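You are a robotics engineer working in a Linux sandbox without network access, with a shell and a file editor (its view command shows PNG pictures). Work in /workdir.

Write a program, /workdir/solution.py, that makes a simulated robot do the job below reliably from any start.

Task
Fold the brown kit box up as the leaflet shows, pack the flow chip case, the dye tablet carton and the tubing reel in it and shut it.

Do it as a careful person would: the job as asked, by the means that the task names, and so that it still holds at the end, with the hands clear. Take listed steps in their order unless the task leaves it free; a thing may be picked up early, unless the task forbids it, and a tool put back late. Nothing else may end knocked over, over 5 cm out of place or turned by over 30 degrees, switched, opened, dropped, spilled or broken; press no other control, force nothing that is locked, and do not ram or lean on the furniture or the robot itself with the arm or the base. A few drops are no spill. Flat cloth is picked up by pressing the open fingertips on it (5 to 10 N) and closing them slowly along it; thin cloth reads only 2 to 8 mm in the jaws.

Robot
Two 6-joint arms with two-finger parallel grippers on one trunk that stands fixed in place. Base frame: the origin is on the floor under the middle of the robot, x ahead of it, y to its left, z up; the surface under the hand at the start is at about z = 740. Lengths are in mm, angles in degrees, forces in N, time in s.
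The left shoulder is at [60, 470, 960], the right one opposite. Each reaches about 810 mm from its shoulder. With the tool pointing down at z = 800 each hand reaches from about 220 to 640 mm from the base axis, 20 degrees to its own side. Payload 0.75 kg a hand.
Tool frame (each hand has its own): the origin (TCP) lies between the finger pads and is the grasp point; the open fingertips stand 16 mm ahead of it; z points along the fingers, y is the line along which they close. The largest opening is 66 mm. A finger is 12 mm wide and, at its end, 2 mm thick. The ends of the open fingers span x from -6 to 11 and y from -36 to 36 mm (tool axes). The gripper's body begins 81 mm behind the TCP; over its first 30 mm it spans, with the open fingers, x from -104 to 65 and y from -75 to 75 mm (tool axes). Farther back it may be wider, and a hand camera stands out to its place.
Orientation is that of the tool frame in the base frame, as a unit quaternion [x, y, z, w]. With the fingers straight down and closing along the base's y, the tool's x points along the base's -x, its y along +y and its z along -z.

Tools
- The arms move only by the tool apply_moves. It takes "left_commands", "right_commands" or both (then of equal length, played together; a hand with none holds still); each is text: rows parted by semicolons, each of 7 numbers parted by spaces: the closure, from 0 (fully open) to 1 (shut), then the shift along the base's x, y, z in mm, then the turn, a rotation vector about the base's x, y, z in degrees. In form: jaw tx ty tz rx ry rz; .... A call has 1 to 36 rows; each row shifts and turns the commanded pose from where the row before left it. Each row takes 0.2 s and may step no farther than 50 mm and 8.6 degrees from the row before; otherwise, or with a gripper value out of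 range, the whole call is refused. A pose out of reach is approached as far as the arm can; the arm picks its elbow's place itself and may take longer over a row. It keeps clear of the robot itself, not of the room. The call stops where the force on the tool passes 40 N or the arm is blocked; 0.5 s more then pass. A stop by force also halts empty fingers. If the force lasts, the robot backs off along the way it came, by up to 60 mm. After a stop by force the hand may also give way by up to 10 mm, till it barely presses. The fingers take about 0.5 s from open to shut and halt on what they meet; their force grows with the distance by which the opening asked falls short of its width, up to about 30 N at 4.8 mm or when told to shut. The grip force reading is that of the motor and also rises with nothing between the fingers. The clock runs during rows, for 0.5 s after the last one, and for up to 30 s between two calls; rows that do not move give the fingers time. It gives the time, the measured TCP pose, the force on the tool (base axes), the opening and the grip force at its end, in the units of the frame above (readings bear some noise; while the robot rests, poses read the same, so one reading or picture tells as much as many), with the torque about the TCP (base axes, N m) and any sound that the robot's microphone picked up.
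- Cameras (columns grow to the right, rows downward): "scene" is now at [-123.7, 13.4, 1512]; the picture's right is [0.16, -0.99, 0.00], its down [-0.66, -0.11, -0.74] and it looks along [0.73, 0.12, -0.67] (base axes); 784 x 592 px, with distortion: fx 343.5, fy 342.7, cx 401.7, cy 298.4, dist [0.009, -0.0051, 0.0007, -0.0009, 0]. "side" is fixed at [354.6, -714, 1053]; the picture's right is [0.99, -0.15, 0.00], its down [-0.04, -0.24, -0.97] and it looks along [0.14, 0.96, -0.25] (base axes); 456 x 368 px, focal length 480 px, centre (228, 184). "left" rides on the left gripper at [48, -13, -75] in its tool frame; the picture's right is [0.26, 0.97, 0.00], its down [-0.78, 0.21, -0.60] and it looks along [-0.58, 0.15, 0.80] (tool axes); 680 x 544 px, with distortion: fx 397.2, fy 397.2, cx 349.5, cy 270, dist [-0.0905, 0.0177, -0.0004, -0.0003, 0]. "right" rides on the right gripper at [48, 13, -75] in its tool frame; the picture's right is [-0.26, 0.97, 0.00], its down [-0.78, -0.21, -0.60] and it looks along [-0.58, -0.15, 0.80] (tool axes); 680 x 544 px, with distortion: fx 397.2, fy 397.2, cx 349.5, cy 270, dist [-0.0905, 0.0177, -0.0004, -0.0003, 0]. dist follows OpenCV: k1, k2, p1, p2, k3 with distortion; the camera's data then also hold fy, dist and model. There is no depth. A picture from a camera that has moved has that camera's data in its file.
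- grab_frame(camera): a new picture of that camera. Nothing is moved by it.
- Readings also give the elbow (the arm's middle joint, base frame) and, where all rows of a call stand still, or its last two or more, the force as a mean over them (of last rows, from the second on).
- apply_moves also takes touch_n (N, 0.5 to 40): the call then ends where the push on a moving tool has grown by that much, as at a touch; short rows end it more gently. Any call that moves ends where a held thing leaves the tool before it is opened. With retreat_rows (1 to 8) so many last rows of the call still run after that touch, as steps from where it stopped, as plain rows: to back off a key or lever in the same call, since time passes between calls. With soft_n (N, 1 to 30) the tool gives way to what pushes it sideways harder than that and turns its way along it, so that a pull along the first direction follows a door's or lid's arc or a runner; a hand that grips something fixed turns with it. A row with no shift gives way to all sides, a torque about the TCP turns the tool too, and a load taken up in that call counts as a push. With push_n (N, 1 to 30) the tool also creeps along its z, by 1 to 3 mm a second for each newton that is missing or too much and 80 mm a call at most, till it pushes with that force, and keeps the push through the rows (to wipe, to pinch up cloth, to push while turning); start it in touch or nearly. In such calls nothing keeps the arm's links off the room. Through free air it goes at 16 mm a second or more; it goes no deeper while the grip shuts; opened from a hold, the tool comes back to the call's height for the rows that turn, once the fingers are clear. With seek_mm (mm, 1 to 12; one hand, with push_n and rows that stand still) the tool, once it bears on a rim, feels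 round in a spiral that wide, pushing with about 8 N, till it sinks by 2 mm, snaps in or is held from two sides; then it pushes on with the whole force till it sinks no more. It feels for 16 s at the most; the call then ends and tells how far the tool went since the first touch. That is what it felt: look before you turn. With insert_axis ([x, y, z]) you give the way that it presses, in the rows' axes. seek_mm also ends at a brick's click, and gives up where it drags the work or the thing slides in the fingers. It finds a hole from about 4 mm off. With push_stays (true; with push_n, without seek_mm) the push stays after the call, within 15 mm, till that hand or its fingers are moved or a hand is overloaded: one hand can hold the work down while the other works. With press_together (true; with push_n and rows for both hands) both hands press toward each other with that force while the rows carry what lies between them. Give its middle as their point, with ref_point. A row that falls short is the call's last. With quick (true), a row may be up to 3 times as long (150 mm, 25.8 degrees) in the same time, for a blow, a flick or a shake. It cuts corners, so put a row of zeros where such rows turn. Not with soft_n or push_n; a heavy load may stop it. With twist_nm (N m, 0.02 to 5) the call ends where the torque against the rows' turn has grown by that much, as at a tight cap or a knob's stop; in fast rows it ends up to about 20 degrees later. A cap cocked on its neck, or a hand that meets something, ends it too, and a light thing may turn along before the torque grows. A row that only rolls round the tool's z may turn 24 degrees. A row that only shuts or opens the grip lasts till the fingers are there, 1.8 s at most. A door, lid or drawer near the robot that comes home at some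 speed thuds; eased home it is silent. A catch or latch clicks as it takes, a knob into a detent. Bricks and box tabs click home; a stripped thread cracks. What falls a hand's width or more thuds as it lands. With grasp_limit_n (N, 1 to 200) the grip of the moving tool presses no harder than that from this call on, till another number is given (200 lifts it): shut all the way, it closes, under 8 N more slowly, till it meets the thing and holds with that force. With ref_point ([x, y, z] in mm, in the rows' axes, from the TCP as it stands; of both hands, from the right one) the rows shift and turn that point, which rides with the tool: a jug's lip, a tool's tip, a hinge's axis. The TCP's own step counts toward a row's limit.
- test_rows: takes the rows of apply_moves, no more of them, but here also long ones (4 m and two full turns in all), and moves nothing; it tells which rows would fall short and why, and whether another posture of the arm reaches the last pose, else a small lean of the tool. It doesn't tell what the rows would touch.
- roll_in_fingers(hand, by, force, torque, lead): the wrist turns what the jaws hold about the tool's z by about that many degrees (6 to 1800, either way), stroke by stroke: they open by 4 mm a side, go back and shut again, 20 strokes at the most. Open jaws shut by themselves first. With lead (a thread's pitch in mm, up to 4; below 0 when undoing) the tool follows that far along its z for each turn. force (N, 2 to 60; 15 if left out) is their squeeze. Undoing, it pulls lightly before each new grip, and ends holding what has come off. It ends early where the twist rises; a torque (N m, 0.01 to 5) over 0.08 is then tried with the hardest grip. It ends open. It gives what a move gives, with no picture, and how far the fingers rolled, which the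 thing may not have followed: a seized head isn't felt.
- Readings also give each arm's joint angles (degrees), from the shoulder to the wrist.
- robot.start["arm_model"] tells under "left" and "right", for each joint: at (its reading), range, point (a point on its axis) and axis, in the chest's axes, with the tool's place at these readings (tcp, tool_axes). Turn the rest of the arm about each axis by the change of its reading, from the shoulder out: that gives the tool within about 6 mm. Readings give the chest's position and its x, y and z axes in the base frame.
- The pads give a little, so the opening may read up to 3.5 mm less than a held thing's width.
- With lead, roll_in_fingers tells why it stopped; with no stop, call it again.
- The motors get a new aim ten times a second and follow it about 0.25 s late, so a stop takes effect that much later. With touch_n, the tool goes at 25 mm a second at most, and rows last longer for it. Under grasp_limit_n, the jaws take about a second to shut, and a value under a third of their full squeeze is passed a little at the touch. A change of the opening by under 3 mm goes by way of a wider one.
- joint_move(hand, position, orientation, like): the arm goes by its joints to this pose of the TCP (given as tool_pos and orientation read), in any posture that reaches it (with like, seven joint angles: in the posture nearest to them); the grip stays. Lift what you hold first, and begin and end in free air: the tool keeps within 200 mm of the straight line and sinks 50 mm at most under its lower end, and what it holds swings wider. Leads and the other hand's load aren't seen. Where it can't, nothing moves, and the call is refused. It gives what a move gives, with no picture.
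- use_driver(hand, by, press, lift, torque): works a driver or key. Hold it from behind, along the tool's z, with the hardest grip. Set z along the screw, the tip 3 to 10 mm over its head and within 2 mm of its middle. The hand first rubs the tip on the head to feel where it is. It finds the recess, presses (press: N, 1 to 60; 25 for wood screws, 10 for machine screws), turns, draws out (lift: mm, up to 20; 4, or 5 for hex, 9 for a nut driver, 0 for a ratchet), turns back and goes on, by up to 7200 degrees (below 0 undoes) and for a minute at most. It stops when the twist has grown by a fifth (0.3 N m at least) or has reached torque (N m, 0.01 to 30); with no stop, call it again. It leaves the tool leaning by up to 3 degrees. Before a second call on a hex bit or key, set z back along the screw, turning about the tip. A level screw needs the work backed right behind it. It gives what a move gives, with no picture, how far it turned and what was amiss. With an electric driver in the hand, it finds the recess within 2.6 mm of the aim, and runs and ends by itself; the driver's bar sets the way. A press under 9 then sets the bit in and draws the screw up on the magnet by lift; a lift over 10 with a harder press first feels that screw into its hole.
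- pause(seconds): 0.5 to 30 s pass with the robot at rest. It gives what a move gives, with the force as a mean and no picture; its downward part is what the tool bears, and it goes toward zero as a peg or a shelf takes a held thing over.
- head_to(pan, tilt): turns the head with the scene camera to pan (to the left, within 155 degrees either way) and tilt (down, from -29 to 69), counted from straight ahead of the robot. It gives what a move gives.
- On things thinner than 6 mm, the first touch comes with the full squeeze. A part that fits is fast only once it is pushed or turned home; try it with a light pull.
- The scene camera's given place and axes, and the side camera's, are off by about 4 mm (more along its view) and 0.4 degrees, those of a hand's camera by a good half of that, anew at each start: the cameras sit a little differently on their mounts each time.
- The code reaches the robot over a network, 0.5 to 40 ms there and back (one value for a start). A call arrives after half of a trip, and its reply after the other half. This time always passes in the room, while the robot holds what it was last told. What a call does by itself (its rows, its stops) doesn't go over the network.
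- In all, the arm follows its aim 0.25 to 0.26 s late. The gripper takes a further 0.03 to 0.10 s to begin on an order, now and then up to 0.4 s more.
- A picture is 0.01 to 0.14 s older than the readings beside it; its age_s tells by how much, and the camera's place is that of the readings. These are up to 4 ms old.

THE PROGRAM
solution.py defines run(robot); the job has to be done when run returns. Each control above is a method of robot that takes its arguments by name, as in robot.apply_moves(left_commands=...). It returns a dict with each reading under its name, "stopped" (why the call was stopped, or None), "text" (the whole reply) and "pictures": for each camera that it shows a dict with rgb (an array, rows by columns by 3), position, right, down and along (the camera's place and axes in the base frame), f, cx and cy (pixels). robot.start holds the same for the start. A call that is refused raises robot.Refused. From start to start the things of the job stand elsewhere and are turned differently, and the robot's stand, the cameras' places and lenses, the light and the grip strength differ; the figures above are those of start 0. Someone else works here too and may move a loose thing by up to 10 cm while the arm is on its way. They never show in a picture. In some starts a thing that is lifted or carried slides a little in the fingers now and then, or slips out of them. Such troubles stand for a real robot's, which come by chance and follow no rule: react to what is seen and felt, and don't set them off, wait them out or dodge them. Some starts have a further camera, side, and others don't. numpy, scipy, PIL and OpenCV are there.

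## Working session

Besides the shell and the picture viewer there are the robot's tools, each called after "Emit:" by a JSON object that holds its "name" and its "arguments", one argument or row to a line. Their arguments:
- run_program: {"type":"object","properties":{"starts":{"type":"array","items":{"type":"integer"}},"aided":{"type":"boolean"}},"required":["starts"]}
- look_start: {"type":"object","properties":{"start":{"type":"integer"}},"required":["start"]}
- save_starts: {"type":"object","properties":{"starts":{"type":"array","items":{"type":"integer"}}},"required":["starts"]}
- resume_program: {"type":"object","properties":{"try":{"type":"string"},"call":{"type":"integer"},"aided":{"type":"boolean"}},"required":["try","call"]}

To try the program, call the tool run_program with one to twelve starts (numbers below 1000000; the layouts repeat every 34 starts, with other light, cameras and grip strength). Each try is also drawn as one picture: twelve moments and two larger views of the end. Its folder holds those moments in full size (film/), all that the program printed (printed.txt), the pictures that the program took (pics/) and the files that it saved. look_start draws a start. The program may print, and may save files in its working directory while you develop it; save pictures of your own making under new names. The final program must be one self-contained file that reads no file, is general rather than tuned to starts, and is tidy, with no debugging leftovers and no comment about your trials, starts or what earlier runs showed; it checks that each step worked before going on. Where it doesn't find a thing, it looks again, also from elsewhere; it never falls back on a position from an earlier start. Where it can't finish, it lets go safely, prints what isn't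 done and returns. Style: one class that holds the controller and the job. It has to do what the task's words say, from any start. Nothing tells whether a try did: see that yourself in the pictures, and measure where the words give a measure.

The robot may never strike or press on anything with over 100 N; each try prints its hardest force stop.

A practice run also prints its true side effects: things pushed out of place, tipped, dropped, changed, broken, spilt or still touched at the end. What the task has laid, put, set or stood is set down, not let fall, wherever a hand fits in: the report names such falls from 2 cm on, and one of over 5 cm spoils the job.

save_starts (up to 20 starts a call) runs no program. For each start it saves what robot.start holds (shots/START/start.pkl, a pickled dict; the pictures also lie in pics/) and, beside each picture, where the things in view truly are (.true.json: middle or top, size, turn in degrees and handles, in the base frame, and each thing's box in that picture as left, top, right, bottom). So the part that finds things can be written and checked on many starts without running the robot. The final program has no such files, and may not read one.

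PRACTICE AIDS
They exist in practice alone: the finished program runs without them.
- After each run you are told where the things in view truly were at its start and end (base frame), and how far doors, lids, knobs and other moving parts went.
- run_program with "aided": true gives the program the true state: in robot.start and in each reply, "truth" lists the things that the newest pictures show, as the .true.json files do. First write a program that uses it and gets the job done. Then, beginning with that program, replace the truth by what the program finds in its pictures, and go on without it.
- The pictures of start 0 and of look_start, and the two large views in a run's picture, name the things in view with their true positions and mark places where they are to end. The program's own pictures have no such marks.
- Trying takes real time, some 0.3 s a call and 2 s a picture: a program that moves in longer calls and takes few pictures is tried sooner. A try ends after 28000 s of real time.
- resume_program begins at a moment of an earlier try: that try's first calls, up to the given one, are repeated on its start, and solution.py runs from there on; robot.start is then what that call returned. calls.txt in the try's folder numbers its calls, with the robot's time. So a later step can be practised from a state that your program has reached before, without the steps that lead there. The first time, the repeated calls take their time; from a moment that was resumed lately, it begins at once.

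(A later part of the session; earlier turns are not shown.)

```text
truly, parts that move: brown kit box lid turns from 90 (shut) to 0 (open) degrees: -0 at the start, -0 to 94.9 on the way, 94.9 at the end; brown kit box back wall turns from 90 (shut) to 0 (open) degrees: -0 at the start, -3.3 to 90.2 on the way, 87.7 at the end; brown kit box left lid wing turns from 90 (shut) to 0 (open) degrees: 0 at the start, 0 to 155.6 on the way, 91.7 at the end; brown kit box left back ear turns from 90 (shut) to 0 (open) degrees: 0 at the start, -8.1 to 154.9 on the way, 89.9 at the end; brown kit box right lid wing turns from 90 (shut) to 0 (open) degrees: 0 at the start, 0 to 156.4 on the way, 92.3 at the end; brown kit box lid flap turns from 90 (shut) to 0 (open) degrees: 0 at the start, 0 to 117.3 on the way, 84.9 at the end; brown kit box right back ear turns from 90 (shut) to 0 (open) degrees: 0 at the start, -20.1 to 159.6 on the way, 89.9 at the end; brown kit box inner wall turns from 90 (shut) to 0 (open) degrees: -0 at the start, -0 to 100 on the way, 98.5 at the end

start 21: the program ran to its end; ended at 1915 s after 836 calls; force stops 0; side effects: none; picture: runs/060_start21/film.png
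truly, at the start (base frame, mm): brown kit box middle [341.0, 31.0, 741.0], turned -171.0 degrees; flow chip case middle [463.0, 383.0, 749.0], turned -80.0 degrees; brown kit box inside top [341.0, 30.0, 743.0], turned -171.0 degrees; dye tablet carton middle [534.0, 221.0, 749.0], turned -45.0 degrees; tubing reel middle [384.0, -342.0, 749.0], turned 160.0 degrees; brown kit box back wall middle [357.0, -70.0, 741.0], turned to -0.0 degrees (shut 90.0, open 0.0); brown kit box lid middle [372.0, -165.0, 741.0], turned to 0.0 degrees (shut 90.0, open 0.0); brown kit box right back ear middle [251.0, -86.0, 741.0], turned to 0.0 degrees (shut 90.0, open 0.0); brown kit box right lid wing middle [278.0, -184.0, 741.0], turned to 0.0 degrees (shut 90.0, open 0.0); brown kit box left back ear middle [463.0, -52.0, 741.0], turned to 0.0 degrees (shut 90.0, open 0.0); brown kit box inner wall middle [316.0, 189.0, 741.0], turned to -0.0 degrees (shut 90.0, open 0.0); brown kit box wall top middle [320.0, 161.0, 741.0], turned to -0.0 degrees (shut 90.0, open 0.0); brown kit box left lid wing middle [468.0, -153.0, 741.0], turned to 0.0 degrees (shut 90.0, open 0.0); brown kit box front wall middle [325.0, 132.0, 741.0], turned to -0.0 degrees (shut 90.0, open 0.0); brown kit box left front ear middle [431.0, 149.0, 741.0], turned to -0.0 degrees (shut 90.0, open 0.0); brown kit box right side middle [235.0, 15.0, 741.0], turned to -0.0 degrees (shut 90.0, open 0.0)
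truly, at the end (base frame, mm): brown kit box middle [341.0, 62.0, 741.0], turned -175.0 degrees; flow chip case middle [308.0, 64.0, 752.0], turned 95.0 degrees; brown kit box inside top [341.0, 60.0, 743.0], turned -175.0 degrees; dye tablet carton middle [368.0, 87.0, 752.0], turned 5.0 degrees; tubing reel middle [372.0, 29.0, 752.0], turned -161.0 degrees; brown kit box wall top middle [334.0, 135.0, 793.0], turned to 83.2 degrees (shut 90.0, open 0.0); brown kit box front wall middle [334.0, 139.0, 767.0], turned to 89.5 degrees (shut 90.0, open 0.0); brown kit box left front ear middle [387.0, 140.0, 767.0], turned to 89.6 degrees (shut 90.0, open 0.0); brown kit box inner wall middle [335.0, 132.0, 768.0], turned to 95.9 degrees (shut 90.0, open 0.0); brown kit box lid flap middle [335.0, 127.0, 765.0], turned to 84.9 degrees (shut 90.0, open 0.0); brown kit box right front ear middle [282.0, 131.0, 767.0], turned to 89.6 degrees (shut 90.0, open 0.0); brown kit box lid middle [341.0, 55.0, 789.0], turned to 94.9 degrees (shut 90.0, open 0.0); brown kit box left side middle [422.0, 69.0, 767.0], turned to 89.7 degrees (shut 90.0, open 0.0); brown kit box left lid wing middle [417.0, 64.0, 770.0], turned to 92.0 degrees (shut 90.0, open 0.0); brown kit box right side middle [259.0, 55.0, 767.0], turned to 89.7 degrees (shut 90.0, open 0.0); brown kit box right lid wing middle [266.0, 51.0, 770.0], turned to 94.5 degrees (shut 90.0, open 0.0)
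truly, parts that move: brown kit box back wall turns from 90 (shut) to 0 (open) degrees: -0 at the start, -2.5 to 90.6 on the way, 87.7 at the end; brown kit box lid turns from 90 (shut) to 0 (open) degrees: 0 at the start, 0 to 94.9 on the way, 94.9 at the end; brown kit box right back ear turns from 90 (shut) to 0 (open) degrees: 0 at the start, -19.4 to 167.1 on the way, 90.1 at the end; brown kit box right lid wing turns from 90 (shut) to 0 (open) degrees: 0 at the start, -0.3 to 159.4 on the way, 94.5 at the end; brown kit box left back ear turns from 90 (shut) to 0 (open) degrees: 0 at the start, -10.2 to 161.3 on the way, 90.2 at the end; brown kit box inner wall turns from 90 (shut) to 0 (open) degrees: -0 at the start, -0 to 103.3 on the way, 95.9 at the end; brown kit box wall top turns from 90 (shut) to 0 (open) degrees: -0 at the start, -0.1 to 97.4 on the way, 83.2 at the end; brown kit box left lid wing turns from 90 (shut) to 0 (open) degrees: 0 at the start, 0 to 155.8 on the way, 92 at the end

start 22: the program ran to its end; ended at 1959 s after 896 calls; force stops 1, the hardest at 42 N; side effects: none; picture: runs/060_start22/film.png
truly, at the start (base frame, mm): brown kit box middle [483.0, 0.0, 741.0], turned 176.0 degrees; flow chip case middle [544.0, 278.0, 749.0], turned -97.0 degrees; brown kit box inside top [482.0, -2.0, 743.0], turned 176.0 degrees; dye tablet carton middle [445.0, 287.0, 749.0], turned 174.0 degrees; tubing reel middle [461.0, -384.0, 749.0], turned 54.0 degrees; brown kit box right back ear middle [368.0, -94.0, 741.0], turned to 0.0 degrees (shut 90.0, open 0.0); brown kit box right lid wing middle [371.0, -195.0, 741.0], turned to 0.0 degrees (shut 90.0, open 0.0); brown kit box right side middle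 [376.0, 8.0, 741.0], turned to -0.0 degrees (shut 90.0, open 0.0); brown kit box back wall middle [475.0, -102.0, 741.0], turned to -0.0 degrees (shut 90.0, open 0.0); brown kit box lid middle [467.0, -199.0, 741.0], turned to 0.0 degrees (shut 90.0, open 0.0); brown kit box lid flap middle [460.0, -291.0, 741.0], turned to 0.0 degrees (shut 90.0, open 0.0); brown kit box right front ear middle [384.0, 110.0, 741.0], turned to -0.0 degrees (shut 90.0, open 0.0); brown kit box left lid wing middle [563.0, -210.0, 741.0], turned to 0.0 degrees (shut 90.0, open 0.0); brown kit box left back ear middle [582.0, -110.0, 741.0], turned to 0.0 degrees (shut 90.0, open 0.0); brown kit box front wall middle [490.0, 102.0, 741.0], turned to -0.0 degrees (shut 90.0, open 0.0); brown kit box left side middle [589.0, -9.0, 741.0], turned to -0.0 degrees (shut 90.0, open 0.0)
truly, at the end (base frame, mm): brown kit box middle [419.0, 21.0, 741.0], turned 175.0 degrees; flow chip case middle [387.0, 28.0, 752.0], turned 84.0 degrees; brown kit box inside top [419.0, 19.0, 743.0], turned 175.0 degrees; dye tablet carton middle [454.0, 51.0, 752.0], turned 1.0 degrees; tubing reel middle [444.0, -17.0, 752.0], turned -52.0 degrees; brown kit box wall top middle [425.0, 94.0, 794.0], turned to 72.5 degrees (shut 90.0, open 0.0); brown kit box right front ear middle [373.0, 98.0, 767.0], turned to 89.6 degrees (shut 90.0, open 0.0); brown kit box front wall middle [425.0, 97.0, 767.0], turned to 89.7 degrees (shut 90.0, open 0.0); brown kit box inner wall middle [424.0, 90.0, 769.0], turned to 106.3 degrees (shut 90.0, open 0.0); brown kit box lid flap middle [424.0, 86.0, 765.0], turned to 85.3 degrees (shut 90.0, open 0.0); brown kit box left front ear middle [477.0, 90.0, 767.0],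 turned to 89.6 degrees (shut 90.0, open 0.0); brown kit box back wall middle [412.0, -57.0, 767.0], turned to 88.1 degrees (shut 90.0, open 0.0); brown kit box right back ear middle [360.0, -47.0, 767.0], turned to 93.0 degrees (shut 90.0, open 0.0); brown kit box left back ear middle [466.0, -55.0, 767.0], turned to 93.1 degrees (shut 90.0, open 0.0); brown kit box right side middle [337.0, 27.0, 767.0], turned to 89.9 degrees (shut 90.0, open 0.0); brown kit box right lid wing middle [342.0, 22.0, 770.0], turned to 91.5 degrees (shut 90.0, open 0.0)
truly, parts that move: brown kit box right back ear turns from 90 (shut) to 0 (open) degrees: 0 at the start, -22.1 to 161.8 on the way, 93 at the end; brown kit box right lid wing turns from 90 (shut) to 0 (open) degrees: 0 at the start, -0.5 to 154.4 on the way, 91.5 at the end; brown kit box right side turns from 90 (shut) to 0 (open) degrees: -0 at the start, -0 to 144.2 on the way, 89.9 at the end; brown kit box back wall turns from 90 (shut) to 0 (open) degrees: -0 at the start, -3.2 to 90.6 on the way, 88.1 at the end; brown kit box lid turns from 90 (shut) to 0 (open) degrees: 0 at the start, 0 to 94.6 on the way, 94.6 at the end; brown kit box lid flap turns from 90 (shut) to 0 (open) degrees: 0 at the start, -0.1 to 116 on the way, 85.3 at the end; brown kit box right front ear turns from 90 (shut) to 0 (open) degrees: -0 at the start, -22.2 to 152.8 on the way, 89.6 at the end; brown kit box left lid wing turns from 90 (shut) to 0 (open) degrees: 0 at the start, -0.2 to 156.1 on the way, 92.4 at the end
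Setback: a move ended early: stopped in row 12 (left hand): the force on the tool passed its limit at 42 N (the readings are from after the stop); the commanded pose is now the measured one

start 23: the program ran to its end; ended at 1786 s after 835 calls; force stops 0; side effects: none; picture: runs/060_start23/film.png
truly, at the start (base frame, mm): brown kit box middle [448.0, 13.0, 741.0], turned -166.0 degrees; flow chip case middle [445.0, 296.0, 749.0], turned -45.0 degrees; brown kit box inside top [448.0, 12.0, 743.0], turned -166.0 degrees; dye tablet carton middle [337.0, 274.0, 749.0], turned 4.0 degrees; tubing reel middle [369.0, -320.0, 749.0], turned -80.0 degrees; brown kit box right back ear middle [369.0, -111.0, 741.0], turned to 0.0 degrees (shut 90.0, open 0.0); brown kit box right side middle [344.0, -13.0, 741.0], turned to -0.0 degrees (shut 90.0, open 0.0); brown kit box back wall middle [473.0, -86.0, 741.0], turned to -0.0 degrees (shut 90.0, open 0.0); brown kit box right lid wing middle [404.0, -206.0, 741.0], turned to 0.0 degrees (shut 90.0, open 0.0); brown kit box lid middle [497.0, -180.0, 741.0], turned to 0.0 degrees (shut 90.0, open 0.0); brown kit box right front ear middle [319.0, 87.0, 741.0], turned to -0.0 degrees (shut 90.0, open 0.0); brown kit box inner wall middle [409.0, 168.0, 741.0], turned to -0.0 degrees (shut 90.0, open 0.0); brown kit box front wall middle [423.0, 113.0, 741.0], turned to -0.0 degrees (shut 90.0, open 0.0); brown kit box wall top middle [416.0, 141.0, 741.0], turned to -0.0 degrees (shut 90.0, open 0.0); brown kit box left back ear middle [577.0, -59.0, 741.0], turned to 0.0 degrees (shut 90.0, open 0.0); brown kit box left side middle [552.0, 40.0, 741.0], turned to -0.0 degrees (shut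 90.0, open 0.0)
truly, at the end (base frame, mm): brown kit box middle [379.0, 61.0, 741.0], turned 178.0 degrees; flow chip case middle [347.0, 68.0, 752.0], turned 89.0 degrees; brown kit box inside top [379.0, 59.0, 743.0], turned 178.0 degrees; dye tablet carton middle [409.0, 81.0, 752.0], turned 178.0 degrees; tubing reel middle [406.0, 26.0, 752.0], turned -82.0 degrees; brown kit box wall top middle [382.0, 134.0, 793.0], turned to 82.0 degrees (shut 90.0, open 0.0); brown kit box right front ear middle [329.0, 136.0, 767.0], turned to 89.6 degrees (shut 90.0, open 0.0); brown kit box front wall middle [382.0, 138.0, 767.0], turned to 89.5 degrees (shut 90.0, open 0.0); brown kit box inner wall middle [382.0, 131.0, 768.0], turned to 97.1 degrees (shut 90.0, open 0.0); brown kit box lid flap middle [381.0, 126.0, 765.0], turned to 85.2 degrees (shut 90.0, open 0.0); brown kit box left front ear middle [434.0, 133.0, 767.0], turned to 89.6 degrees (shut 90.0, open 0.0); brown kit box lid middle [379.0, 54.0, 789.0], turned to 94.6 degrees (shut 90.0, open 0.0); brown kit box right side middle [298.0, 63.0, 767.0], turned to 89.9 degrees (shut 90.0, open 0.0); brown kit box right lid wing middle [304.0, 59.0, 770.0], turned to 93.5 degrees (shut 90.0, open 0.0); brown kit box left side middle [461.0, 58.0, 767.0], turned to 89.8 degrees (shut 90.0, open 0.0); brown kit box left lid wing middle [455.0, 54.0, 770.0], turned to 92.6 degrees (shut 90.0, open 0.0)
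truly, parts that move: brown kit box right back ear turns from 90 (shut) to 0 (open) degrees: 0 at the start, -20.5 to 160.1 on the way, 92.9 at the end; brown kit box right side turns from 90 (shut) to 0 (open) degrees: -0 at the start, -0 to 143.6 on the way, 89.9 at the end; brown kit box back wall turns from 90 (shut) to 0 (open) degrees: -0 at the start, -3.2 to 90.6 on the way, 88.1 at the end; brown kit box right lid wing turns from 90 (shut) to 0 (open) degrees: 0 at the start, 0 to 157.7 on the way, 93.5 at the end; brown kit box lid turns from 90 (shut) to 0 (open) degrees: 0 at the start, 0 to 94.6 on the way, 94.6 at the end; brown kit box right front ear turns from 90 (shut) to 0 (open) degrees: -0 at the start, -20.6 to 149.4 on the way, 89.6 at the end; brown kit box inner wall turns from 90 (shut) to 0 (open) degrees: -0 at the start, -0 to 100.4 on the way, 97.1 at the end; brown kit box front wall turns from 90 (shut) to 0 (open) degrees: -0 at the start, -0.1 to 91.2 on the way, 89.5 at the end

start 25: the program ran to its end; ended at 1873 s after 839 calls; force stops 0; side effects: none; picture: runs/060_start25/film.png
truly, at the start (base frame, mm): brown kit box middle [362.0, -43.0, 741.0], turned -157.0 degrees; flow chip case middle [522.0, 296.0, 749.0], turned 43.0 degrees; brown kit box inside top [363.0, -45.0, 743.0], turned -157.0 degrees; dye tablet carton middle [275.0, 263.0, 749.0], turned -105.0 degrees; tubing reel middle [338.0, -422.0, 749.0], turned 175.0 degrees; brown kit box inner wall middle [300.0, 104.0, 741.0], turned to -0.0 degrees (shut 90.0, open 0.0); brown kit box wall top middle [311.0, 77.0, 741.0], turned to -0.0 degrees (shut 90.0, open 0.0); brown kit box front wall middle [322.0, 51.0, 741.0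], turned to -0.0 degrees (shut 90.0, open 0.0); brown kit box left front ear middle [421.0, 93.0, 741.0], turned to -0.0 degrees (shut 90.0, open 0.0); brown kit box right back ear middle [303.0, -179.0, 741.0], turned to 0.0 degrees (shut 90.0, open 0.0); brown kit box right front ear middle [224.0, 10.0, 741.0], turned to -0.0 degrees (shut 90.0, open 0.0); brown kit box back wall middle [402.0, -138.0, 741.0], turned to -0.0 degrees (shut 90.0, open 0.0); brown kit box right side middle [263.0, -85.0, 741.0], turned to -0.0 degrees (shut 90.0, open 0.0); brown kit box left side middle [461.0, -2.0, 741.0], turned to -0.0 degrees (shut 90.0, open 0.0); brown kit box right lid wing middle [352.0, -267.0, 741.0], turned to 0.0 degrees (shut 90.0, open 0.0); brown kit box lid middle [439.0, -227.0, 741.0], turned to 0.0 degrees (shut 90.0, open 0.0)
truly, at the end (base frame, mm): brown kit box middle [407.0, 49.0, 741.0], turned 175.0 degrees; flow chip case middle [376.0, 54.0, 752.0], turned -95.0 degrees; brown kit box inside top [407.0, 47.0, 743.0], turned 175.0 degrees; dye tablet carton middle [441.0, 67.0, 752.0], turned -5.0 degrees; tubing reel middle [433.0, 12.0, 752.0], turned 176.0 degrees; brown kit box wall top middle [413.0, 122.0, 794.0], turned to 73.6 degrees (shut 90.0, open 0.0); brown kit box right front ear middle [361.0, 127.0, 767.0], turned to 89.6 degrees (shut 90.0, open 0.0); brown kit box front wall middle [414.0, 126.0, 767.0], turned to 89.7 degrees (shut 90.0, open 0.0); brown kit box inner wall middle [413.0, 119.0, 769.0], turned to 105.3 degrees (shut 90.0, open 0.0); brown kit box lid flap middle [413.0, 114.0, 765.0], turned to 84.9 degrees (shut 90.0, open 0.0); brown kit box left front ear middle [465.0, 118.0, 767.0], turned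 to 89.6 degrees (shut 90.0, open 0.0); brown kit box right side middle [326.0, 56.0, 767.0], turned to 89.7 degrees (shut 90.0, open 0.0); brown kit box right lid wing middle [331.0, 51.0, 770.0], turned to 91.9 degrees (shut 90.0, open 0.0); brown kit box lid middle [407.0, 42.0, 789.0], turned to 94.9 degrees (shut 90.0, open 0.0); brown kit box back wall middle [401.0, -28.0, 767.0], turned to 87.7 degrees (shut 90.0, open 0.0); brown kit box right back ear middle [348.0, -19.0, 767.0], turned to 90.0 degrees (shut 90.0, open 0.0)
truly, parts that move: brown kit box inner wall turns from 90 (shut) to 0 (open) degrees: -0 at the start, -0 to 105.5 on the way, 105.3 at the end; brown kit box wall top turns from 90 (shut) to 0 (open) degrees: -0 at the start, -0.1 to 80.4 on the way, 73.6 at the end; brown kit box front wall turns from 90 (shut) to 0 (open) degrees: -0 at the start, -0.2 to 92.2 on the way, 89.7 at the end; brown kit box left front ear turns from 90 (shut) to 0 (open) degrees: -0 at the start, -8.5 to 148.8 on the way, 89.6 at the end; brown kit box right back ear turns from 90 (shut) to 0 (open) degrees: 0 at the start, -14.3 to 159.6 on the way, 90 at the end; brown kit box right front ear turns from 90 (shut) to 0 (open) degrees: -0 at the start, -14.3 to 151.9 on the way, 89.6 at the end; brown kit box back wall turns from 90 (shut) to 0 (open) degrees: -0 at the start, -3.3 to 89.2 on the way, 87.7 at the end; brown kit box right side turns from 90 (shut) to 0 (open) degrees: -0 at the start, -0 to 141.5 on the way, 89.7 at the end
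Setback: the flow chip case is not in the fingers

start 27: the program ran to its end; ended at 2289 s after 947 calls; force stops 1, the hardest at 42 N; side effects: none; picture: runs/060_start27/film.png
truly, at the start (base frame, mm): brown kit box middle [470.0, 31.0, 741.0], turned -168.0 degrees; flow chip case middle [606.0, 257.0, 749.0], turned -141.0 degrees; brown kit box inside top [470.0, 29.0, 743.0], turned -168.0 degrees; dye tablet carton middle [373.0, 306.0, 749.0], turned 154.0 degrees; tubing reel middle [586.0, -333.0, 749.0], turned 162.0 degrees; brown kit box right back ear middle [386.0, -91.0, 741.0], turned to 0.0 degrees (shut 90.0, open 0.0); brown kit box right lid wing middle [416.0, -187.0, 741.0], turned to 0.0 degrees (shut 90.0, open 0.0); brown kit box right side middle [365.0, 9.0, 741.0], turned to -0.0 degrees (shut 90.0, open 0.0); brown kit box back wall middle [490.0, -69.0, 741.0], turned to -0.0 degrees (shut 90.0, open 0.0); brown kit box inner wall middle [437.0, 187.0, 741.0], turned to 0.0 degrees (shut 90.0, open 0.0); brown kit box lid middle [510.0, -164.0, 741.0], turned to 0.0 degrees (shut 90.0, open 0.0); brown kit box wall top middle [443.0, 159.0, 741.0], turned to -0.0 degrees (shut 90.0, open 0.0); brown kit box right front ear middle [344.0, 109.0, 741.0], turned to -0.0 degrees (shut 90.0, open 0.0); brown kit box front wall middle [449.0, 131.0, 741.0], turned to -0.0 degrees (shut 90.0, open 0.0); brown kit box lid flap middle [529.0, -255.0, 741.0], turned to 0.0 degrees (shut 90.0, open 0.0); brown kit box left front ear middle [553.0, 153.0, 741.0], turned to -0.0 degrees (shut 90.0, open 0.0)
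truly, at the end (base frame, mm): brown kit box middle [430.0, 110.0, 741.0], turned -174.0 degrees; flow chip case middle [382.0, 108.0, 752.0], turned 88.0 degrees; brown kit box inside top [430.0, 108.0, 743.0], turned -174.0 degrees; dye tablet carton middle [472.0, 90.0, 752.0], turned -123.0 degrees; tubing reel middle [586.0, -333.0, 749.0], turned 162.0 degrees; brown kit box inner wall middle [418.0, 227.0, 780.0], turned to 64.9 degrees (shut 90.0, open 0.0); brown kit box wall top middle [417.0, 237.0, 756.0], turned to 40.7 degrees (shut 90.0, open 0.0); brown kit box right front ear middle [367.0, 178.0, 771.0], turned to 88.0 degrees (shut 90.0, open 0.0); brown kit box front wall middle [419.0, 211.0, 747.0], turned to 12.8 degrees (shut 90.0, open 0.0); brown kit box left front ear middle [478.0, 189.0, 771.0], turned to 88.6 degrees (shut 90.0, open 0.0); brown kit box lid flap middle [448.0, -70.0, 910.0], turned to 71.4 degrees (shut 90.0, open 0.0); brown kit box right side middle [345.0, 101.0, 767.0], turned to 82.4 degrees (shut 90.0, open 0.0); brown kit box right lid wing middle [368.0, -38.0, 847.0], turned to 92.1 degrees (shut 90.0, open 0.0); brown kit box lid middle [446.0, -45.0, 834.0], turned to 18.9 degrees (shut 90.0, open 0.0); brown kit box left side middle [514.0, 118.0, 767.0], turned to 82.4 degrees (shut 90.0, open 0.0); brown kit box right back ear middle [381.0, 26.0, 770.0], turned to 79.2 degrees (shut 90.0, open 0.0)
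truly, parts that move: brown kit box right back ear turns from 90 (shut) to 0 (open) degrees: 0 at the start, -12 to 166.1 on the way, 79.2 at the end; brown kit box right lid wing turns from 90 (shut) to 0 (open) degrees: 0 at the start, 0 to 155.4 on the way, 92.1 at the end; brown kit box right side turns from 90 (shut) to 0 (open) degrees: -0 at the start, -0 to 140.4 on the way, 82.4 at the end; brown kit box back wall turns from 90 (shut) to 0 (open) degrees: -0 at the start, -2.4 to 90.4 on the way, 38.4 at the end; brown kit box inner wall turns from 90 (shut) to 0 (open) degrees: 0 at the start, 0 to 122 on the way, 64.9 at the end; brown kit box lid turns from 90 (shut) to 0 (open) degrees: 0 at the start, 0 to 70.5 on the way, 18.9 at the end; brown kit box wall top turns from 90 (shut) to 0 (open) degrees: -0 at the start, -0.9 to 80.6 on the way, 40.7 at the end; brown kit box right front ear turns from 90 (shut) to 0 (open) degrees: -0 at the start, -12 to 150.4 on the way, 88 at the end
Setback: a move ended early: stopped in row 10 (left hand): the force on the tool passed its limit at 42 N (the readings are from after the stop); the commanded pose is now the measured one
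Setback: the hands have no room
Setback: the hands have no room
Setback: the hands have no room
Setback: the hands have no room
Setback: the hands have no room
Setback: the hands have no room
Setback: the hands have no room
Setback: the hands have no room
Setback: the hands have no room
Setback: the hands have no room
EXCEPTION

start 28: the program ran to its end; ended at 1730 s after 783 calls; force stops 0; side effects: none; picture: runs/060_start28/film.png
truly, at the start (base frame, mm): brown kit box middle [382.0, 32.0, 741.0], turned 168.0 degrees; flow chip case middle [432.0, 329.0, 749.0], turned 60.0 degrees; brown kit box inside top [382.0, 30.0, 743.0], turned 168.0 degrees; dye tablet carton middle [602.0, 243.0, 749.0], turned -87.0 degrees; tubing reel middle [282.0, -362.0, 749.0], turned -142.0 degrees; brown kit box right front ear middle [300.0, 155.0, 741.0], turned to -0.0 degrees (shut 90.0, open 0.0); brown kit box front wall middle [404.0, 132.0, 741.0], turned to -0.0 degrees (shut 90.0, open 0.0); brown kit box wall top middle [410.0, 160.0, 741.0], turned to -0.0 degrees (shut 90.0, open 0.0); brown kit box right side middle [278.0, 55.0, 741.0], turned to -0.0 degrees (shut 90.0, open 0.0); brown kit box inner wall middle [416.0, 188.0, 741.0], turned to -0.0 degrees (shut 90.0, open 0.0); brown kit box right back ear middle [256.0, -44.0, 741.0], turned to 0.0 degrees (shut 90.0, open 0.0); brown kit box back wall middle [361.0, -68.0, 741.0], turned to -0.0 degrees (shut 90.0, open 0.0); brown kit box right lid wing middle [245.0, -145.0, 741.0], turned to 0.0 degrees (shut 90.0, open 0.0); brown kit box lid middle [340.0, -163.0, 741.0], turned to 0.0 degrees (shut 90.0, open 0.0); brown kit box left front ear middle [509.0, 109.0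, 741.0], turned to -0.0 degrees (shut 90.0, open 0.0); brown kit box left side middle [487.0, 9.0, 741.0], turned to -0.0 degrees (shut 90.0, open 0.0)
truly, at the end (base frame, mm): brown kit box middle [395.0, 34.0, 741.0], turned 175.0 degrees; flow chip case middle [363.0, 42.0, 752.0], turned -95.0 degrees; brown kit box inside top [394.0, 33.0, 743.0], turned 175.0 degrees; dye tablet carton middle [426.0, 59.0, 752.0], turned -2.0 degrees; tubing reel middle [420.0, -3.0, 752.0], turned -4.0 degrees; brown kit box wall top middle [401.0, 108.0, 793.0], turned to 81.3 degrees (shut 90.0, open 0.0); brown kit box right front ear middle [349.0, 112.0, 767.0], turned to 89.6 degrees (shut 90.0, open 0.0); brown kit box front wall middle [401.0, 111.0, 767.0], turned to 89.5 degrees (shut 90.0, open 0.0); brown kit box inner wall middle [401.0, 104.0, 768.0], turned to 97.8 degrees (shut 90.0, open 0.0); brown kit box lid flap middle [400.0, 99.0, 765.0], turned to 85.0 degrees (shut 90.0, open 0.0); brown kit box left front ear middle [453.0, 103.0, 767.0], turned to 89.6 degrees (shut 90.0, open 0.0); brown kit box back wall middle [388.0, -43.0, 767.0], turned to 87.7 degrees (shut 90.0, open 0.0); brown kit box right back ear middle [335.0, -34.0, 767.0], turned to 89.7 degrees (shut 90.0, open 0.0); brown kit box right side middle [313.0, 42.0, 767.0], turned to 89.7 degrees (shut 90.0, open 0.0); brown kit box right lid wing middle [319.0, 36.0, 770.0], turned to 94.4 degrees (shut 90.0, open 0.0); brown kit box lid middle [394.0, 27.0, 789.0], turned to 94.8 degrees (shut 90.0, open 0.0)
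truly, parts that move: brown kit box right front ear turns from 90 (shut) to 0 (open) degrees: -0 at the start, -20 to 152.2 on the way, 89.6 at the end; brown kit box front wall turns from 90 (shut) to 0 (open) degrees: -0 at the start, -0.2 to 91.6 on the way, 89.5 at the end; brown kit box wall top turns from 90 (shut) to 0 (open) degrees: -0 at the start, -0.1 to 96.7 on the way, 81.3 at the end; brown kit box right side turns from 90 (shut) to 0 (open) degrees: -0 at the start, -0 to 143.4 on the way, 89.7 at the end; brown kit box inner wall turns from 90 (shut) to 0 (open) degrees: -0 at the start, -0 to 100.9 on the way, 97.8 at the end; brown kit box right back ear turns from 90 (shut) to 0 (open) degrees: 0 at the start, -20 to 159.1 on the way, 89.7 at the end; brown kit box back wall turns from 90 (shut) to 0 (open) degrees: -0 at the start, -4.1 to 90.6 on the way, 87.7 at the end; brown kit box right lid wing turns from 90 (shut) to 0 (open) degrees: 0 at the start, 0 to 159.6 on the way, 94.4 at the end
Setback: the fingers have come down on the flow chip case

start 29: the program ran to its end; ended at 1686 s after 781 calls; force stops 0; side effects: none; picture: runs/060_start29/film.png
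truly, at the start (base frame, mm): brown kit box middle [426.0, 74.0, 741.0], turned 160.0 degrees; flow chip case middle [342.0, 331.0, 749.0], turned -66.0 degrees; brown kit box inside top [426.0, 73.0, 743.0], turned 160.0 degrees; dye tablet carton middle [573.0, 291.0, 749.0], turned 136.0 degrees; tubing reel middle [638.0, -347.0, 749.0], turned 101.0 degrees; brown kit box lid middle [359.0, -113.0, 741.0], turned to 0.0 degrees (shut 90.0, open 0.0); brown kit box back wall middle [392.0, -22.0, 741.0], turned to -0.0 degrees (shut 90.0, open 0.0); brown kit box right lid wing middle [267.0, -83.0, 741.0], turned to 0.0 degrees (shut 90.0, open 0.0); brown kit box right back ear middle [291.0, 15.0, 741.0], turned to 0.0 degrees (shut 90.0, open 0.0); brown kit box left lid wing middle [448.0, -149.0, 741.0], turned to 0.0 degrees (shut 90.0, open 0.0); brown kit box lid flap middle [327.0, -200.0, 741.0], turned to 0.0 degrees (shut 90.0, open 0.0); brown kit box left back ear middle [492.0, -58.0, 741.0], turned to 0.0 degrees (shut 90.0, open 0.0); brown kit box right side middle [326.0, 111.0, 741.0], turned to -0.0 degrees (shut 90.0, open 0.0); brown kit box inner wall middle [481.0, 225.0, 741.0], turned to -0.0 degrees (shut 90.0, open 0.0); brown kit box right front ear middle [361.0, 207.0, 741.0], turned to -0.0 degrees (shut 90.0, open 0.0); brown kit box wall top middle [471.0, 198.0, 741.0], turned to -0.0 degrees (shut 90.0, open 0.0)
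truly, at the end (base frame, mm): brown kit box middle [399.0, 39.0, 741.0], turned -177.0 degrees; flow chip case middle [366.0, 45.0, 752.0], turned 93.0 degrees; brown kit box inside top [399.0, 37.0, 743.0], turned -177.0 degrees; dye tablet carton middle [428.0, 68.0, 752.0], turned -177.0 degrees; tubing reel middle [427.0, 3.0, 752.0], turned 14.0 degrees; brown kit box wall top middle [395.0, 112.0, 793.0], turned to 80.4 degrees (shut 90.0, open 0.0); brown kit box right front ear middle [343.0, 110.0, 767.0], turned to 89.6 degrees (shut 90.0, open 0.0); brown kit box front wall middle [395.0, 115.0, 767.0], turned to 89.5 degrees (shut 90.0, open 0.0); brown kit box inner wall middle [395.0, 108.0, 768.0], turned to 98.7 degrees (shut 90.0, open 0.0); brown kit box lid flap middle [396.0, 104.0, 765.0], turned to 84.8 degrees (shut 90.0, open 0.0); brown kit box left front ear middle [448.0, 114.0, 767.0], turned to 89.6 degrees (shut 90.0, open 0.0); brown kit box lid middle [399.0, 32.0, 789.0], turned to 94.9 degrees (shut 90.0, open 0.0); brown kit box right back ear middle [349.0, -37.0, 767.0], turned to 89.6 degrees (shut 90.0, open 0.0); brown kit box back wall middle [402.0, -39.0, 767.0], turned to 87.7 degrees (shut 90.0, open 0.0); brown kit box right side middle [317.0, 35.0, 767.0], turned to 89.7 degrees (shut 90.0, open 0.0); brown kit box right lid wing middle [323.0, 31.0, 770.0], turned to 92.9 degrees (shut 90.0, open 0.0)
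truly, parts that move: brown kit box lid turns from 90 (shut) to 0 (open) degrees: 0 at the start, 0 to 94.9 on the way, 94.9 at the end; brown kit box back wall turns from 90 (shut) to 0 (open) degrees: -0 at the start, -2.6 to 90.5 on the way, 87.7 at the end; brown kit box right lid wing turns from 90 (shut) to 0 (open) degrees: 0 at the start, 0 to 157.5 on the way, 92.9 at the end; brown kit box right back ear turns from 90 (shut) to 0 (open) degrees: 0 at the start, -17.7 to 155.8 on the way, 89.6 at the end; brown kit box left lid wing turns from 90 (shut) to 0 (open) degrees: 0 at the start, 0 to 154.2 on the way, 91 at the end; brown kit box lid flap turns from 90 (shut) to 0 (open) degrees: 0 at the start, -1.9 to 117.2 on the way, 84.8 at the end; brown kit box left back ear turns from 90 (shut) to 0 (open) degrees: 0 at the start, -8.5 to 155.7 on the way, 89.7 at the end; brown kit box right side turns from 90 (shut) to 0 (open) degrees: -0 at the start, -0 to 142.6 on the way, 89.7 at the end

start 30: the program ran to its end; ended at 1132 s after 531 calls; force stops 1, the hardest at 44 N; side effects: none; picture: runs/060_start30/film.png
truly, at the start (base frame, mm): brown kit box middle [300.0, 67.0, 741.0], turned 164.0 degrees; flow chip case middle [413.0, 410.0, 749.0], turned -61.0 degrees; brown kit box inside top [299.0, 65.0, 743.0], turned 164.0 degrees; dye tablet carton middle [584.0, 190.0, 749.0], turned 144.0 degrees; tubing reel middle [433.0, -365.0, 749.0], turned 158.0 degrees; brown kit box left back ear middle [375.0, -60.0, 741.0], turned to 0.0 degrees (shut 90.0, open 0.0); brown kit box back wall middle [272.0, -32.0, 741.0], turned to -0.0 degrees (shut 90.0, open 0.0); brown kit box left lid wing middle [337.0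, -154.0, 741.0], turned to 0.0 degrees (shut 90.0, open 0.0); brown kit box lid middle [245.0, -125.0, 741.0], turned to -0.0 degrees (shut 90.0, open 0.0); brown kit box left side middle [403.0, 37.0, 741.0], turned to -0.0 degrees (shut 90.0, open 0.0); brown kit box lid flap middle [220.0, -214.0, 741.0], turned to 0.0 degrees (shut 90.0, open 0.0); leaflet middle [619.0, -81.0, 873.0], turned -95.0 degrees; brown kit box front wall middle [328.0, 165.0, 741.0], turned to -0.0 degrees (shut 90.0, open 0.0); brown kit box wall top middle [336.0, 193.0, 741.0], turned to -0.0 degrees (shut 90.0, open 0.0); brown kit box inner wall middle [344.0, 220.0, 741.0], turned to -0.0 degrees (shut 90.0, open 0.0); brown kit box right front ear middle [225.0, 195.0, 741.0], turned to -0.0 degrees (shut 90.0, open 0.0)
truly, at the end (base frame, mm): brown kit box middle [388.0, 33.0, 742.0], turned 158.0 degrees; flow chip case middle [413.0, 410.0, 749.0], turned -61.0 degrees; brown kit box inside top [387.0, 31.0, 743.0], turned 158.0 degrees; dye tablet carton middle [584.0, 190.0, 749.0], turned 144.0 degrees; tubing reel middle [418.0, -437.0, 749.0], turned 158.0 degrees; brown kit box lid flap middle [282.0, -228.0, 798.0], turned to 0.8 degrees (shut 90.0, open 0.0); brown kit box left lid wing middle [403.0, -187.0, 767.0], turned to 0.2 degrees (shut 90.0, open 0.0); brown kit box lid middle [314.0, -148.0, 766.0], turned to 20.3 degrees (shut 90.0, open 0.0); brown kit box wall top middle [428.0, 133.0, 785.0], turned to 38.1 degrees (shut 90.0, open 0.0); brown kit box inner wall middle [419.0, 111.0, 796.0], turned to 72.8 degrees (shut 90.0, open 0.0); brown kit box right front ear middle [366.0, 122.0, 769.0], turned to 88.4 degrees (shut 90.0, open 0.0); brown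 kit box front wall middle [423.0, 119.0, 762.0], turned to 52.3 degrees (shut 90.0, open 0.0); brown kit box right lid wing middle [224.0, -114.0, 767.0], turned to 0.3 degrees (shut 90.0, open 0.0); brown kit box left back ear middle [428.0, -93.0, 767.0], turned to -0.6 degrees (shut 90.0, open 0.0); brown kit box right side middle [311.0, 64.0, 767.0], turned to 86.3 degrees (shut 90.0, open 0.0); brown kit box left front ear middle [468.0, 81.0, 771.0], turned to 87.8 degrees (shut 90.0, open 0.0)
truly, parts that move: brown kit box left back ear turns from 90 (shut) to 0 (open) degrees: 0 at the start, -9.1 to 0.1 on the way, -0.6 at the end; brown kit box back wall turns from 90 (shut) to 0 (open) degrees: -0 at the start, -3.2 to 2 on the way, -0.5 at the end; brown kit box left lid wing turns from 90 (shut) to 0 (open) degrees: 0 at the start, 0 to 0.2 on the way, 0.2 at the end; brown kit box lid turns from 90 (shut) to 0 (open) degrees: -0 at the start, -0 to 69.8 on the way, 20.3 at the end; brown kit box left side turns from 90 (shut) to 0 (open) degrees: -0 at the start, -0 to 139 on the way, 82.5 at the end; brown kit box lid flap turns from 90 (shut) to 0 (open) degrees: 0 at the start, -0.1 to 5.5 on the way, 0.8 at the end; brown kit box front wall turns from 90 (shut) to 0 (open) degrees: -0 at the start, -0.1 to 91.8 on the way, 52.3 at the end; brown kit box wall top turns from 90 (shut) to 0 (open) degrees: -0 at the start, -0.8 to 68.6 on the way, 38.1 at the end
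Setback: a move ended early: stopped in row 6 (left hand): the force on the tool passed its limit at 44 N (the readings are from after the stop); the commanded pose is now the measured one
EXCEPTION

start 32: the program ran to its end; ended at 912 s after 376 calls; force stops 5, the hardest at 49 N; side effects: none; picture: runs/060_start32/film.png
truly, at the start (base frame, mm): brown kit box middle [275.0, 108.0, 741.0], turned -173.0 degrees; flow chip case middle [422.0, 334.0, 749.0], turned 176.0 degrees; brown kit box inside top [275.0, 107.0, 743.0], turned -173.0 degrees; dye tablet carton middle [409.0, 446.0, 749.0], turned -106.0 degrees; tubing reel middle [353.0, -269.0, 749.0], turned 5.0 degrees; brown kit box back wall middle [287.0, 7.0, 741.0], turned to -0.0 degrees (shut 90.0, open 0.0); brown kit box right back ear middle [180.0, -5.0, 741.0], turned to 0.0 degrees (shut 90.0, open 0.0); brown kit box left back ear middle [393.0, 20.0, 741.0], turned to 0.0 degrees (shut 90.0, open 0.0); brown kit box lid middle [298.0, -90.0, 741.0], turned to 0.0 degrees (shut 90.0, open 0.0); brown kit box right side middle [168.0, 96.0, 741.0], turned to -0.0 degrees (shut 90.0, open 0.0); brown kit box left side middle [381.0, 121.0, 741.0], turned to -0.0 degrees (shut 90.0, open 0.0); brown kit box right lid wing middle [203.0, -104.0, 741.0], turned to 0.0 degrees (shut 90.0, open 0.0); brown kit box left lid wing middle [394.0, -81.0, 741.0], turned to 0.0 degrees (shut 90.0, open 0.0); brown kit box front wall middle [263.0, 210.0, 741.0], turned to -0.0 degrees (shut 90.0, open 0.0); brown kit box right front ear middle [156.0, 198.0, 741.0], turned to -0.0 degrees (shut 90.0, open 0.0); brown kit box wall top middle [259.0, 239.0, 741.0],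 turned to -0.0 degrees (shut 90.0, open 0.0)
truly, at the end (base frame, mm): brown kit box middle [361.0, 247.0, 742.0], turned 166.0 degrees; flow chip case middle [528.0, 377.0, 749.0], turned 175.0 degrees; brown kit box inside top [361.0, 245.0, 743.0], turned 166.0 degrees; dye tablet carton middle [410.0, 545.0, 749.0], turned -102.0 degrees; tubing reel middle [508.0, -297.0, 749.0], turned 5.0 degrees; brown kit box front wall middle [385.0, 346.0, 742.0], turned to 0.4 degrees (shut 90.0, open 0.0); brown kit box right front ear middle [281.0, 371.0, 742.0], turned to 1.3 degrees (shut 90.0, open 0.0); brown kit box wall top middle [392.0, 374.0, 742.0], turned to -0.1 degrees (shut 90.0, open 0.0); brown kit box left front ear middle [468.0, 326.0, 767.0], turned to -1.0 degrees (shut 90.0, open 0.0); brown kit box inner wall middle [399.0, 402.0, 742.0], turned to 0.1 degrees (shut 90.0, open 0.0); brown kit box right side middle [257.0, 272.0, 742.0], turned to -0.0 degrees (shut 90.0, open 0.0); brown kit box left side middle [443.0, 227.0, 767.0], turned to 82.8 degrees (shut 90.0, open 0.0); brown kit box back wall middle [337.0, 147.0, 742.0], turned to -0.5 degrees (shut 90.0, open 0.0); brown kit box right back ear middle [233.0, 173.0, 742.0], turned to 0.1 degrees (shut 90.0, open 0.0); brown kit box left back ear middle [420.0, 128.0, 767.0], turned to -1.1 degrees (shut 90.0, open 0.0); brown kit box lid middle [314.0, 53.0, 748.0], turned to 5.7 degrees (shut 90.0, open 0.0)
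truly, parts that move: brown kit box back wall turns from 90 (shut) to 0 (open) degrees: -0 at the start, -2.5 to 0.1 on the way, -0.5 at the end; brown kit box right back ear turns from 90 (shut) to 0 (open) degrees: 0 at the start, 0 to 0.2 on the way, 0.1 at the end; brown kit box left back ear turns from 90 (shut) to 0 (open) degrees: 0 at the start, -12.1 to 0.1 on the way, -1.1 at the end; brown kit box lid turns from 90 (shut) to 0 (open) degrees: 0 at the start, 0 to 69.8 on the way, 5.7 at the end; brown kit box right side turns from 90 (shut) to 0 (open) degrees: -0 at the start, -0.3 to 0.1 on the way, -0 at the end; brown kit box left side turns from 90 (shut) to 0 (open) degrees: -0 at the start, -0 to 140.5 on the way, 82.8 at the end; brown kit box right lid wing turns from 90 (shut) to 0 (open) degrees: 0 at the start, 0 to 0.4 on the way, 0.3 at the end; brown kit box left lid wing turns from 90 (shut) to 0 (open) degrees: 0 at the start, 0 to 0.3 on the way, 0.3 at the end
Setback: a move ended early: stopped in row 5 (left hand): the force on the tool passed its limit at 49 N (the readings are from after the stop); the commanded pose is now the measured one
Setback: a move ended early: stopped in row 1 (left hand): the force on the tool passed its limit at 42 N (the readings are from after the stop); the commanded pose is now the measured one
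Setback: a move ended early: stopped in row 1 (left hand): the force on the tool passed its limit at 40 N (the readings are from after the stop); the commanded pose is now the measured one
Setback: a move ended early: stopped in row 1 (left hand): the force on the tool passed its limit at 43 N (the readings are from after the stop); the commanded pose is now the measured one
Setback: a move ended early: stopped in row 1 (left hand): the force on the tool passed its limit at 40 N (the readings are from after the stop); the commanded pose is now the measured one
EXCEPTION
```

```bash
cd /workdir; for s in 4 7 16 21 22 23 25 27 28 29 30 32; do echo "== $s $(grep -E 'END|EXC' runs/060_start$s/notes.txt | cut -c1-140)"; grep -E "SETBACK|MOVED|slipped" runs/060_start$s/notes.txt | cut -c1-70 | head -8 | tr '\n' ';'; echo; done
```

```text
== 4 [847] END 1910.60
[121] slipped 12.00;[131] slipped 20.00;[780] SETBACK the tubing reel is not in the fingers;
== 7 [940] END 2124.90
[51] SETBACK the flow chip case is not in the fingers;[102] slipped 16.00;[111] slipped 16.00;[758] MOVED;[758] SETBACK the hands have no room;[770] MOVED;[860] MOVED;[869] MOVED;
== 16 [805] END 1784.80
[107] slipped 16.00;[113] slipped 4.00;
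== 21 [836] END 1914.80
[105] slipped 16.00;[114] slipped 16.00;[124] slipped 20.00;
== 22 [896] END 1959.00
[133] slipped 20.00;[459] SETBACK a move ended early: stopped in row 12 (left hand): the f;
== 23 [835] END 1785.80
[132] slipped 12.00;[142] slipped 20.00;[151] slipped 16.00;
== 25 [839] END 1872.90
[118] slipped 16.00;[127] slipped 16.00;[137] slipped 20.00;[739] SETBACK the flow chip case is not in the fingers;
== 27 [947] EXC RuntimeError('not all things are in the box') [('pack', 1709)]
[104] slipped 16.00;[113] slipped 16.00;[439] SETBACK a move ended early: stopped in row 10 (left hand): the f;[657] MOVED;[836] MOVED;[836] SETBACK the hands have no room;[848] MOVED;[848] SETBACK the hands have no room;
== 28 [783] END 1730.30
[85] slipped 12.00;[672] SETBACK the fingers have come down on the flow chip case;
== 29 [781] END 1685.90
[86] slipped 16.00;[335] slipped 6.00;
== 30 [531] EXC RuntimeError('the front panel does not stay folded') [('fold', 1627), ('fold_tray', 1683)]
[89] slipped 20.00;[474] SETBACK a move ended early: stopped in row 6 (left hand): the fo;
== 32 [376] EXC RuntimeError('the side+ panel does not stay folded') [('fold', 1627), ('fold_tray', 1678)]
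[88] slipped 4.00;[97] slipped 16.00;[105] slipped 12.00;[285] SETBACK a move ended early: stopped in row 5 (left hand): the fo;[306] SETBACK a move ended early: stopped in row 1 (left hand): the fo;[325] SETBACK a move ended early: stopped in row 1 (left hand): the fo;[346] SETBACK a move ended early: stopped in row 1 (left hand): the fo;[366] SETBACK a move ended early: stopped in row 1 (left hand): the fo;
```

```bash
cd /workdir; for s in 7 22 25 27 30; do echo "== $s"; awk '/DO roll_over/{f=1} /DO fold_ear bear/{f=0} f' runs/060_start$s/notes.txt | grep -E "plan|squeezed|rocked|press|heard|=>|SETB|stop" | sed 's/ | err/ e/; s/  */ /g' | cut -c1-110 | head -13; done; for s in 4 16 21 23 28 29; do echo -n "$s: "; grep -E "squeezed|heard" runs/060_start$s/notes.txt | sed 's/ | err/ e/; s/  */ /g' | cut -c1-100 | tr '\n' ';'; echo; done
```

```text
== 7
[384] plan right 0.18 [ 1. 39. 19. 12.]
[410] squeezed front=90 inner=111 side+=87 side-=87 top=59 e [-1 2 3] F [0 0 6] o 15
[412] rocked inner=118 e [-1 6 3] F [-4 -4 6] o 13
[414] rocked e [-1 6 4] F [-3 -2 6] o 13
[416] rocked e [-1 6 4] F [-4 -5 6] o 13
[418] press 0.20 [ -1. -54. -20. -36.]
[422] heard: click, click
[422] stop stopped in row 7 (right hand):
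[426] pressed box=[396 -55 741 1 0] inner=99 top=80 e [ 0 1 -2] F [-1 0 16] o 0
[437] => 
== 22
[387] plan left 0.21 [-1. 38. 21. 7.]
[414] squeezed fear-=90 front=90 inner=109 side+=88 side-=88 top=69 e [1 1 1] F [ 2 -2 7] o 10
[416] rocked back=2 box=[413 59 744 178 2] e [0 8 8] F [ 5 -5 8] o 12
[418] rocked e [0 8 7] F [ 5 -4 8] o 12
[420] rocked e [-1 7 8] F [ 6 -5 7] o 12
[422] press 0.46 [ 1. 55. -20. 48.]
[427] pressed box=[413 62 742 176 0] inner=114 top=65 e [ -5 6 -10] F [ 1 2 20] o 0
[438] => back=-1 box=[412 59 742 177 0] fear-=87 front=52 inner=70 side+=86 side-=82 top=40
[438] plan left 0.23 [-1. 39. 19. 9.]
[456] squeezed fear-=116 front=88 inner=110 side-=92 top=2 e [-2 17 28] F [ 6 0 35] o 42
[458] rocked inner=104 top=9 e [-4 22 39] F [10 -4 34] o 30
[459] SETBACK a move ended early: stopped in row 12 (left hand): the force on the tool passed its limit at 42 
[468] => box=[414 55 742 174 0] fear-=87 front=52 inner=70 side-=83 top=12
== 25
[395] plan left 0.21 [-1. 38. 20. 15.]
[422] squeezed fear-=90 front=89 inner=86 side+=89 side-=89 top=80 e [1 4 7] F [ 2 0 14] o 16
[423] heard: click, click
[424] rocked inner=101 e [0 7 7] F [ 4 -4 8] o 13
[434] => top=78
== 27
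[366] plan left 0.21 [-1. 36. 20. 0.]
[394] squeezed front=90 inner=105 side+=88 side-=88 top=70 e [-1 2 2] F [ 1 0 10] o 12
[396] rocked inner=110 e [-2 8 7] F [ 7 -6 6] o 13
[398] rocked box=[421 22 744 174 2] e [-2 9 7] F [ 5 -5 6] o 12
[400] rocked e [-2 9 8] F [ 3 -3 5] o 12
[402] press 0.55 [ -1. 55. -20. 48.]
[407] pressed box=[420 25 743 172 1] inner=116 top=63 e [-3 4 -9] F [ 0 0 18] o 0
[418] => front=52 inner=70 side+=83 side-=83 top=40
[418] plan left 0.20 [-1. 36. 19. 0.]
[436] squeezed fear-=120 front=90 inner=104 side-=92 top=6 e [-3 17 28] F [ 3 5 29] o 42
[438] rocked fear+=91 inner=99 top=12 e [-4 20 40] F [ 7 -1 30] o 28
[439] SETBACK a move ended early: stopped in row 10 (left hand): the force on the tool passed its limit at 42 
[448] => box=[425 24 742 173 0] fear+=88 fear-=88 front=52 inner=69 side-=82 top=22
== 30
[346] plan left 0.27 [-1. 36. 20. 0.]
[373] squeezed front=90 inner=110 side-=87 top=62 e [1 3 4] F [ 6 -1 7] o 14
[375] rocked inner=118 e [-1 8 6] F [ 7 -3 6] o 14
[377] rocked e [-1 8 5] F [ 6 -3 7] o 13
[379] rocked e [-1 8 6] F [ 6 -3 7] o 13
[389] => front=52 inner=71 lid=20 side-=82 top=34
[389] plan left 0.26 [-1. 35. 20. 0.]
[407] squeezed fear-=107 front=89 inner=112 side-=92 top=6 e [-3 17 23] F [ 8 2 31] o 42
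[409] rocked fear+=96 inner=107 top=15 e [-4 21 33] F [16 -2 35] o 32
[411] rocked fear-=102 top=22 e [-6 16 35] F [14 -3 34] o 22
[413] rocked box=[389 57 741 163 0] fear+=90 fear-=90 inner=120 top=59 e [-8 8 24] F [ 8 0 27] o 11
[423] => box=[387 54 742 163 0] front=52 inner=72 side-=82 top=28
[423] plan left 0.27 [-1. 34. 20. 0.]
4: [423] squeezed front=89 inner=62 side+=90 side-=90 top=97 e [0 6 3] F [ 2 4 10] o 21;[424] heard: click, click;
16: [396] squeezed front=89 inner=63 side+=90 side-=90 top=97 e [0 5 6] F [ 2 1 10] o 20;[397] heard: click, click;
21: [411] squeezed front=89 inner=63 side+=90 side-=90 top=97 e [1 8 7] F [ 1 2 13] o 20;[414] heard: click, click;
23: [435] squeezed front=89 inner=62 side+=90 side-=90 top=97 e [0 5 8] F [ 3 1 14] o 20;[436] heard: click, click;
28: [374] squeezed front=89 inner=63 side+=90 side-=90 top=97 e [1 6 3] F [0 3 8] o 21;[375] heard: click, click;
29: [388] squeezed fear-=90 front=89 inner=64 side+=90 side-=90 top=96 e [1 6 5] F [-1 2 10] o 20;[389] heard: click, click;
```

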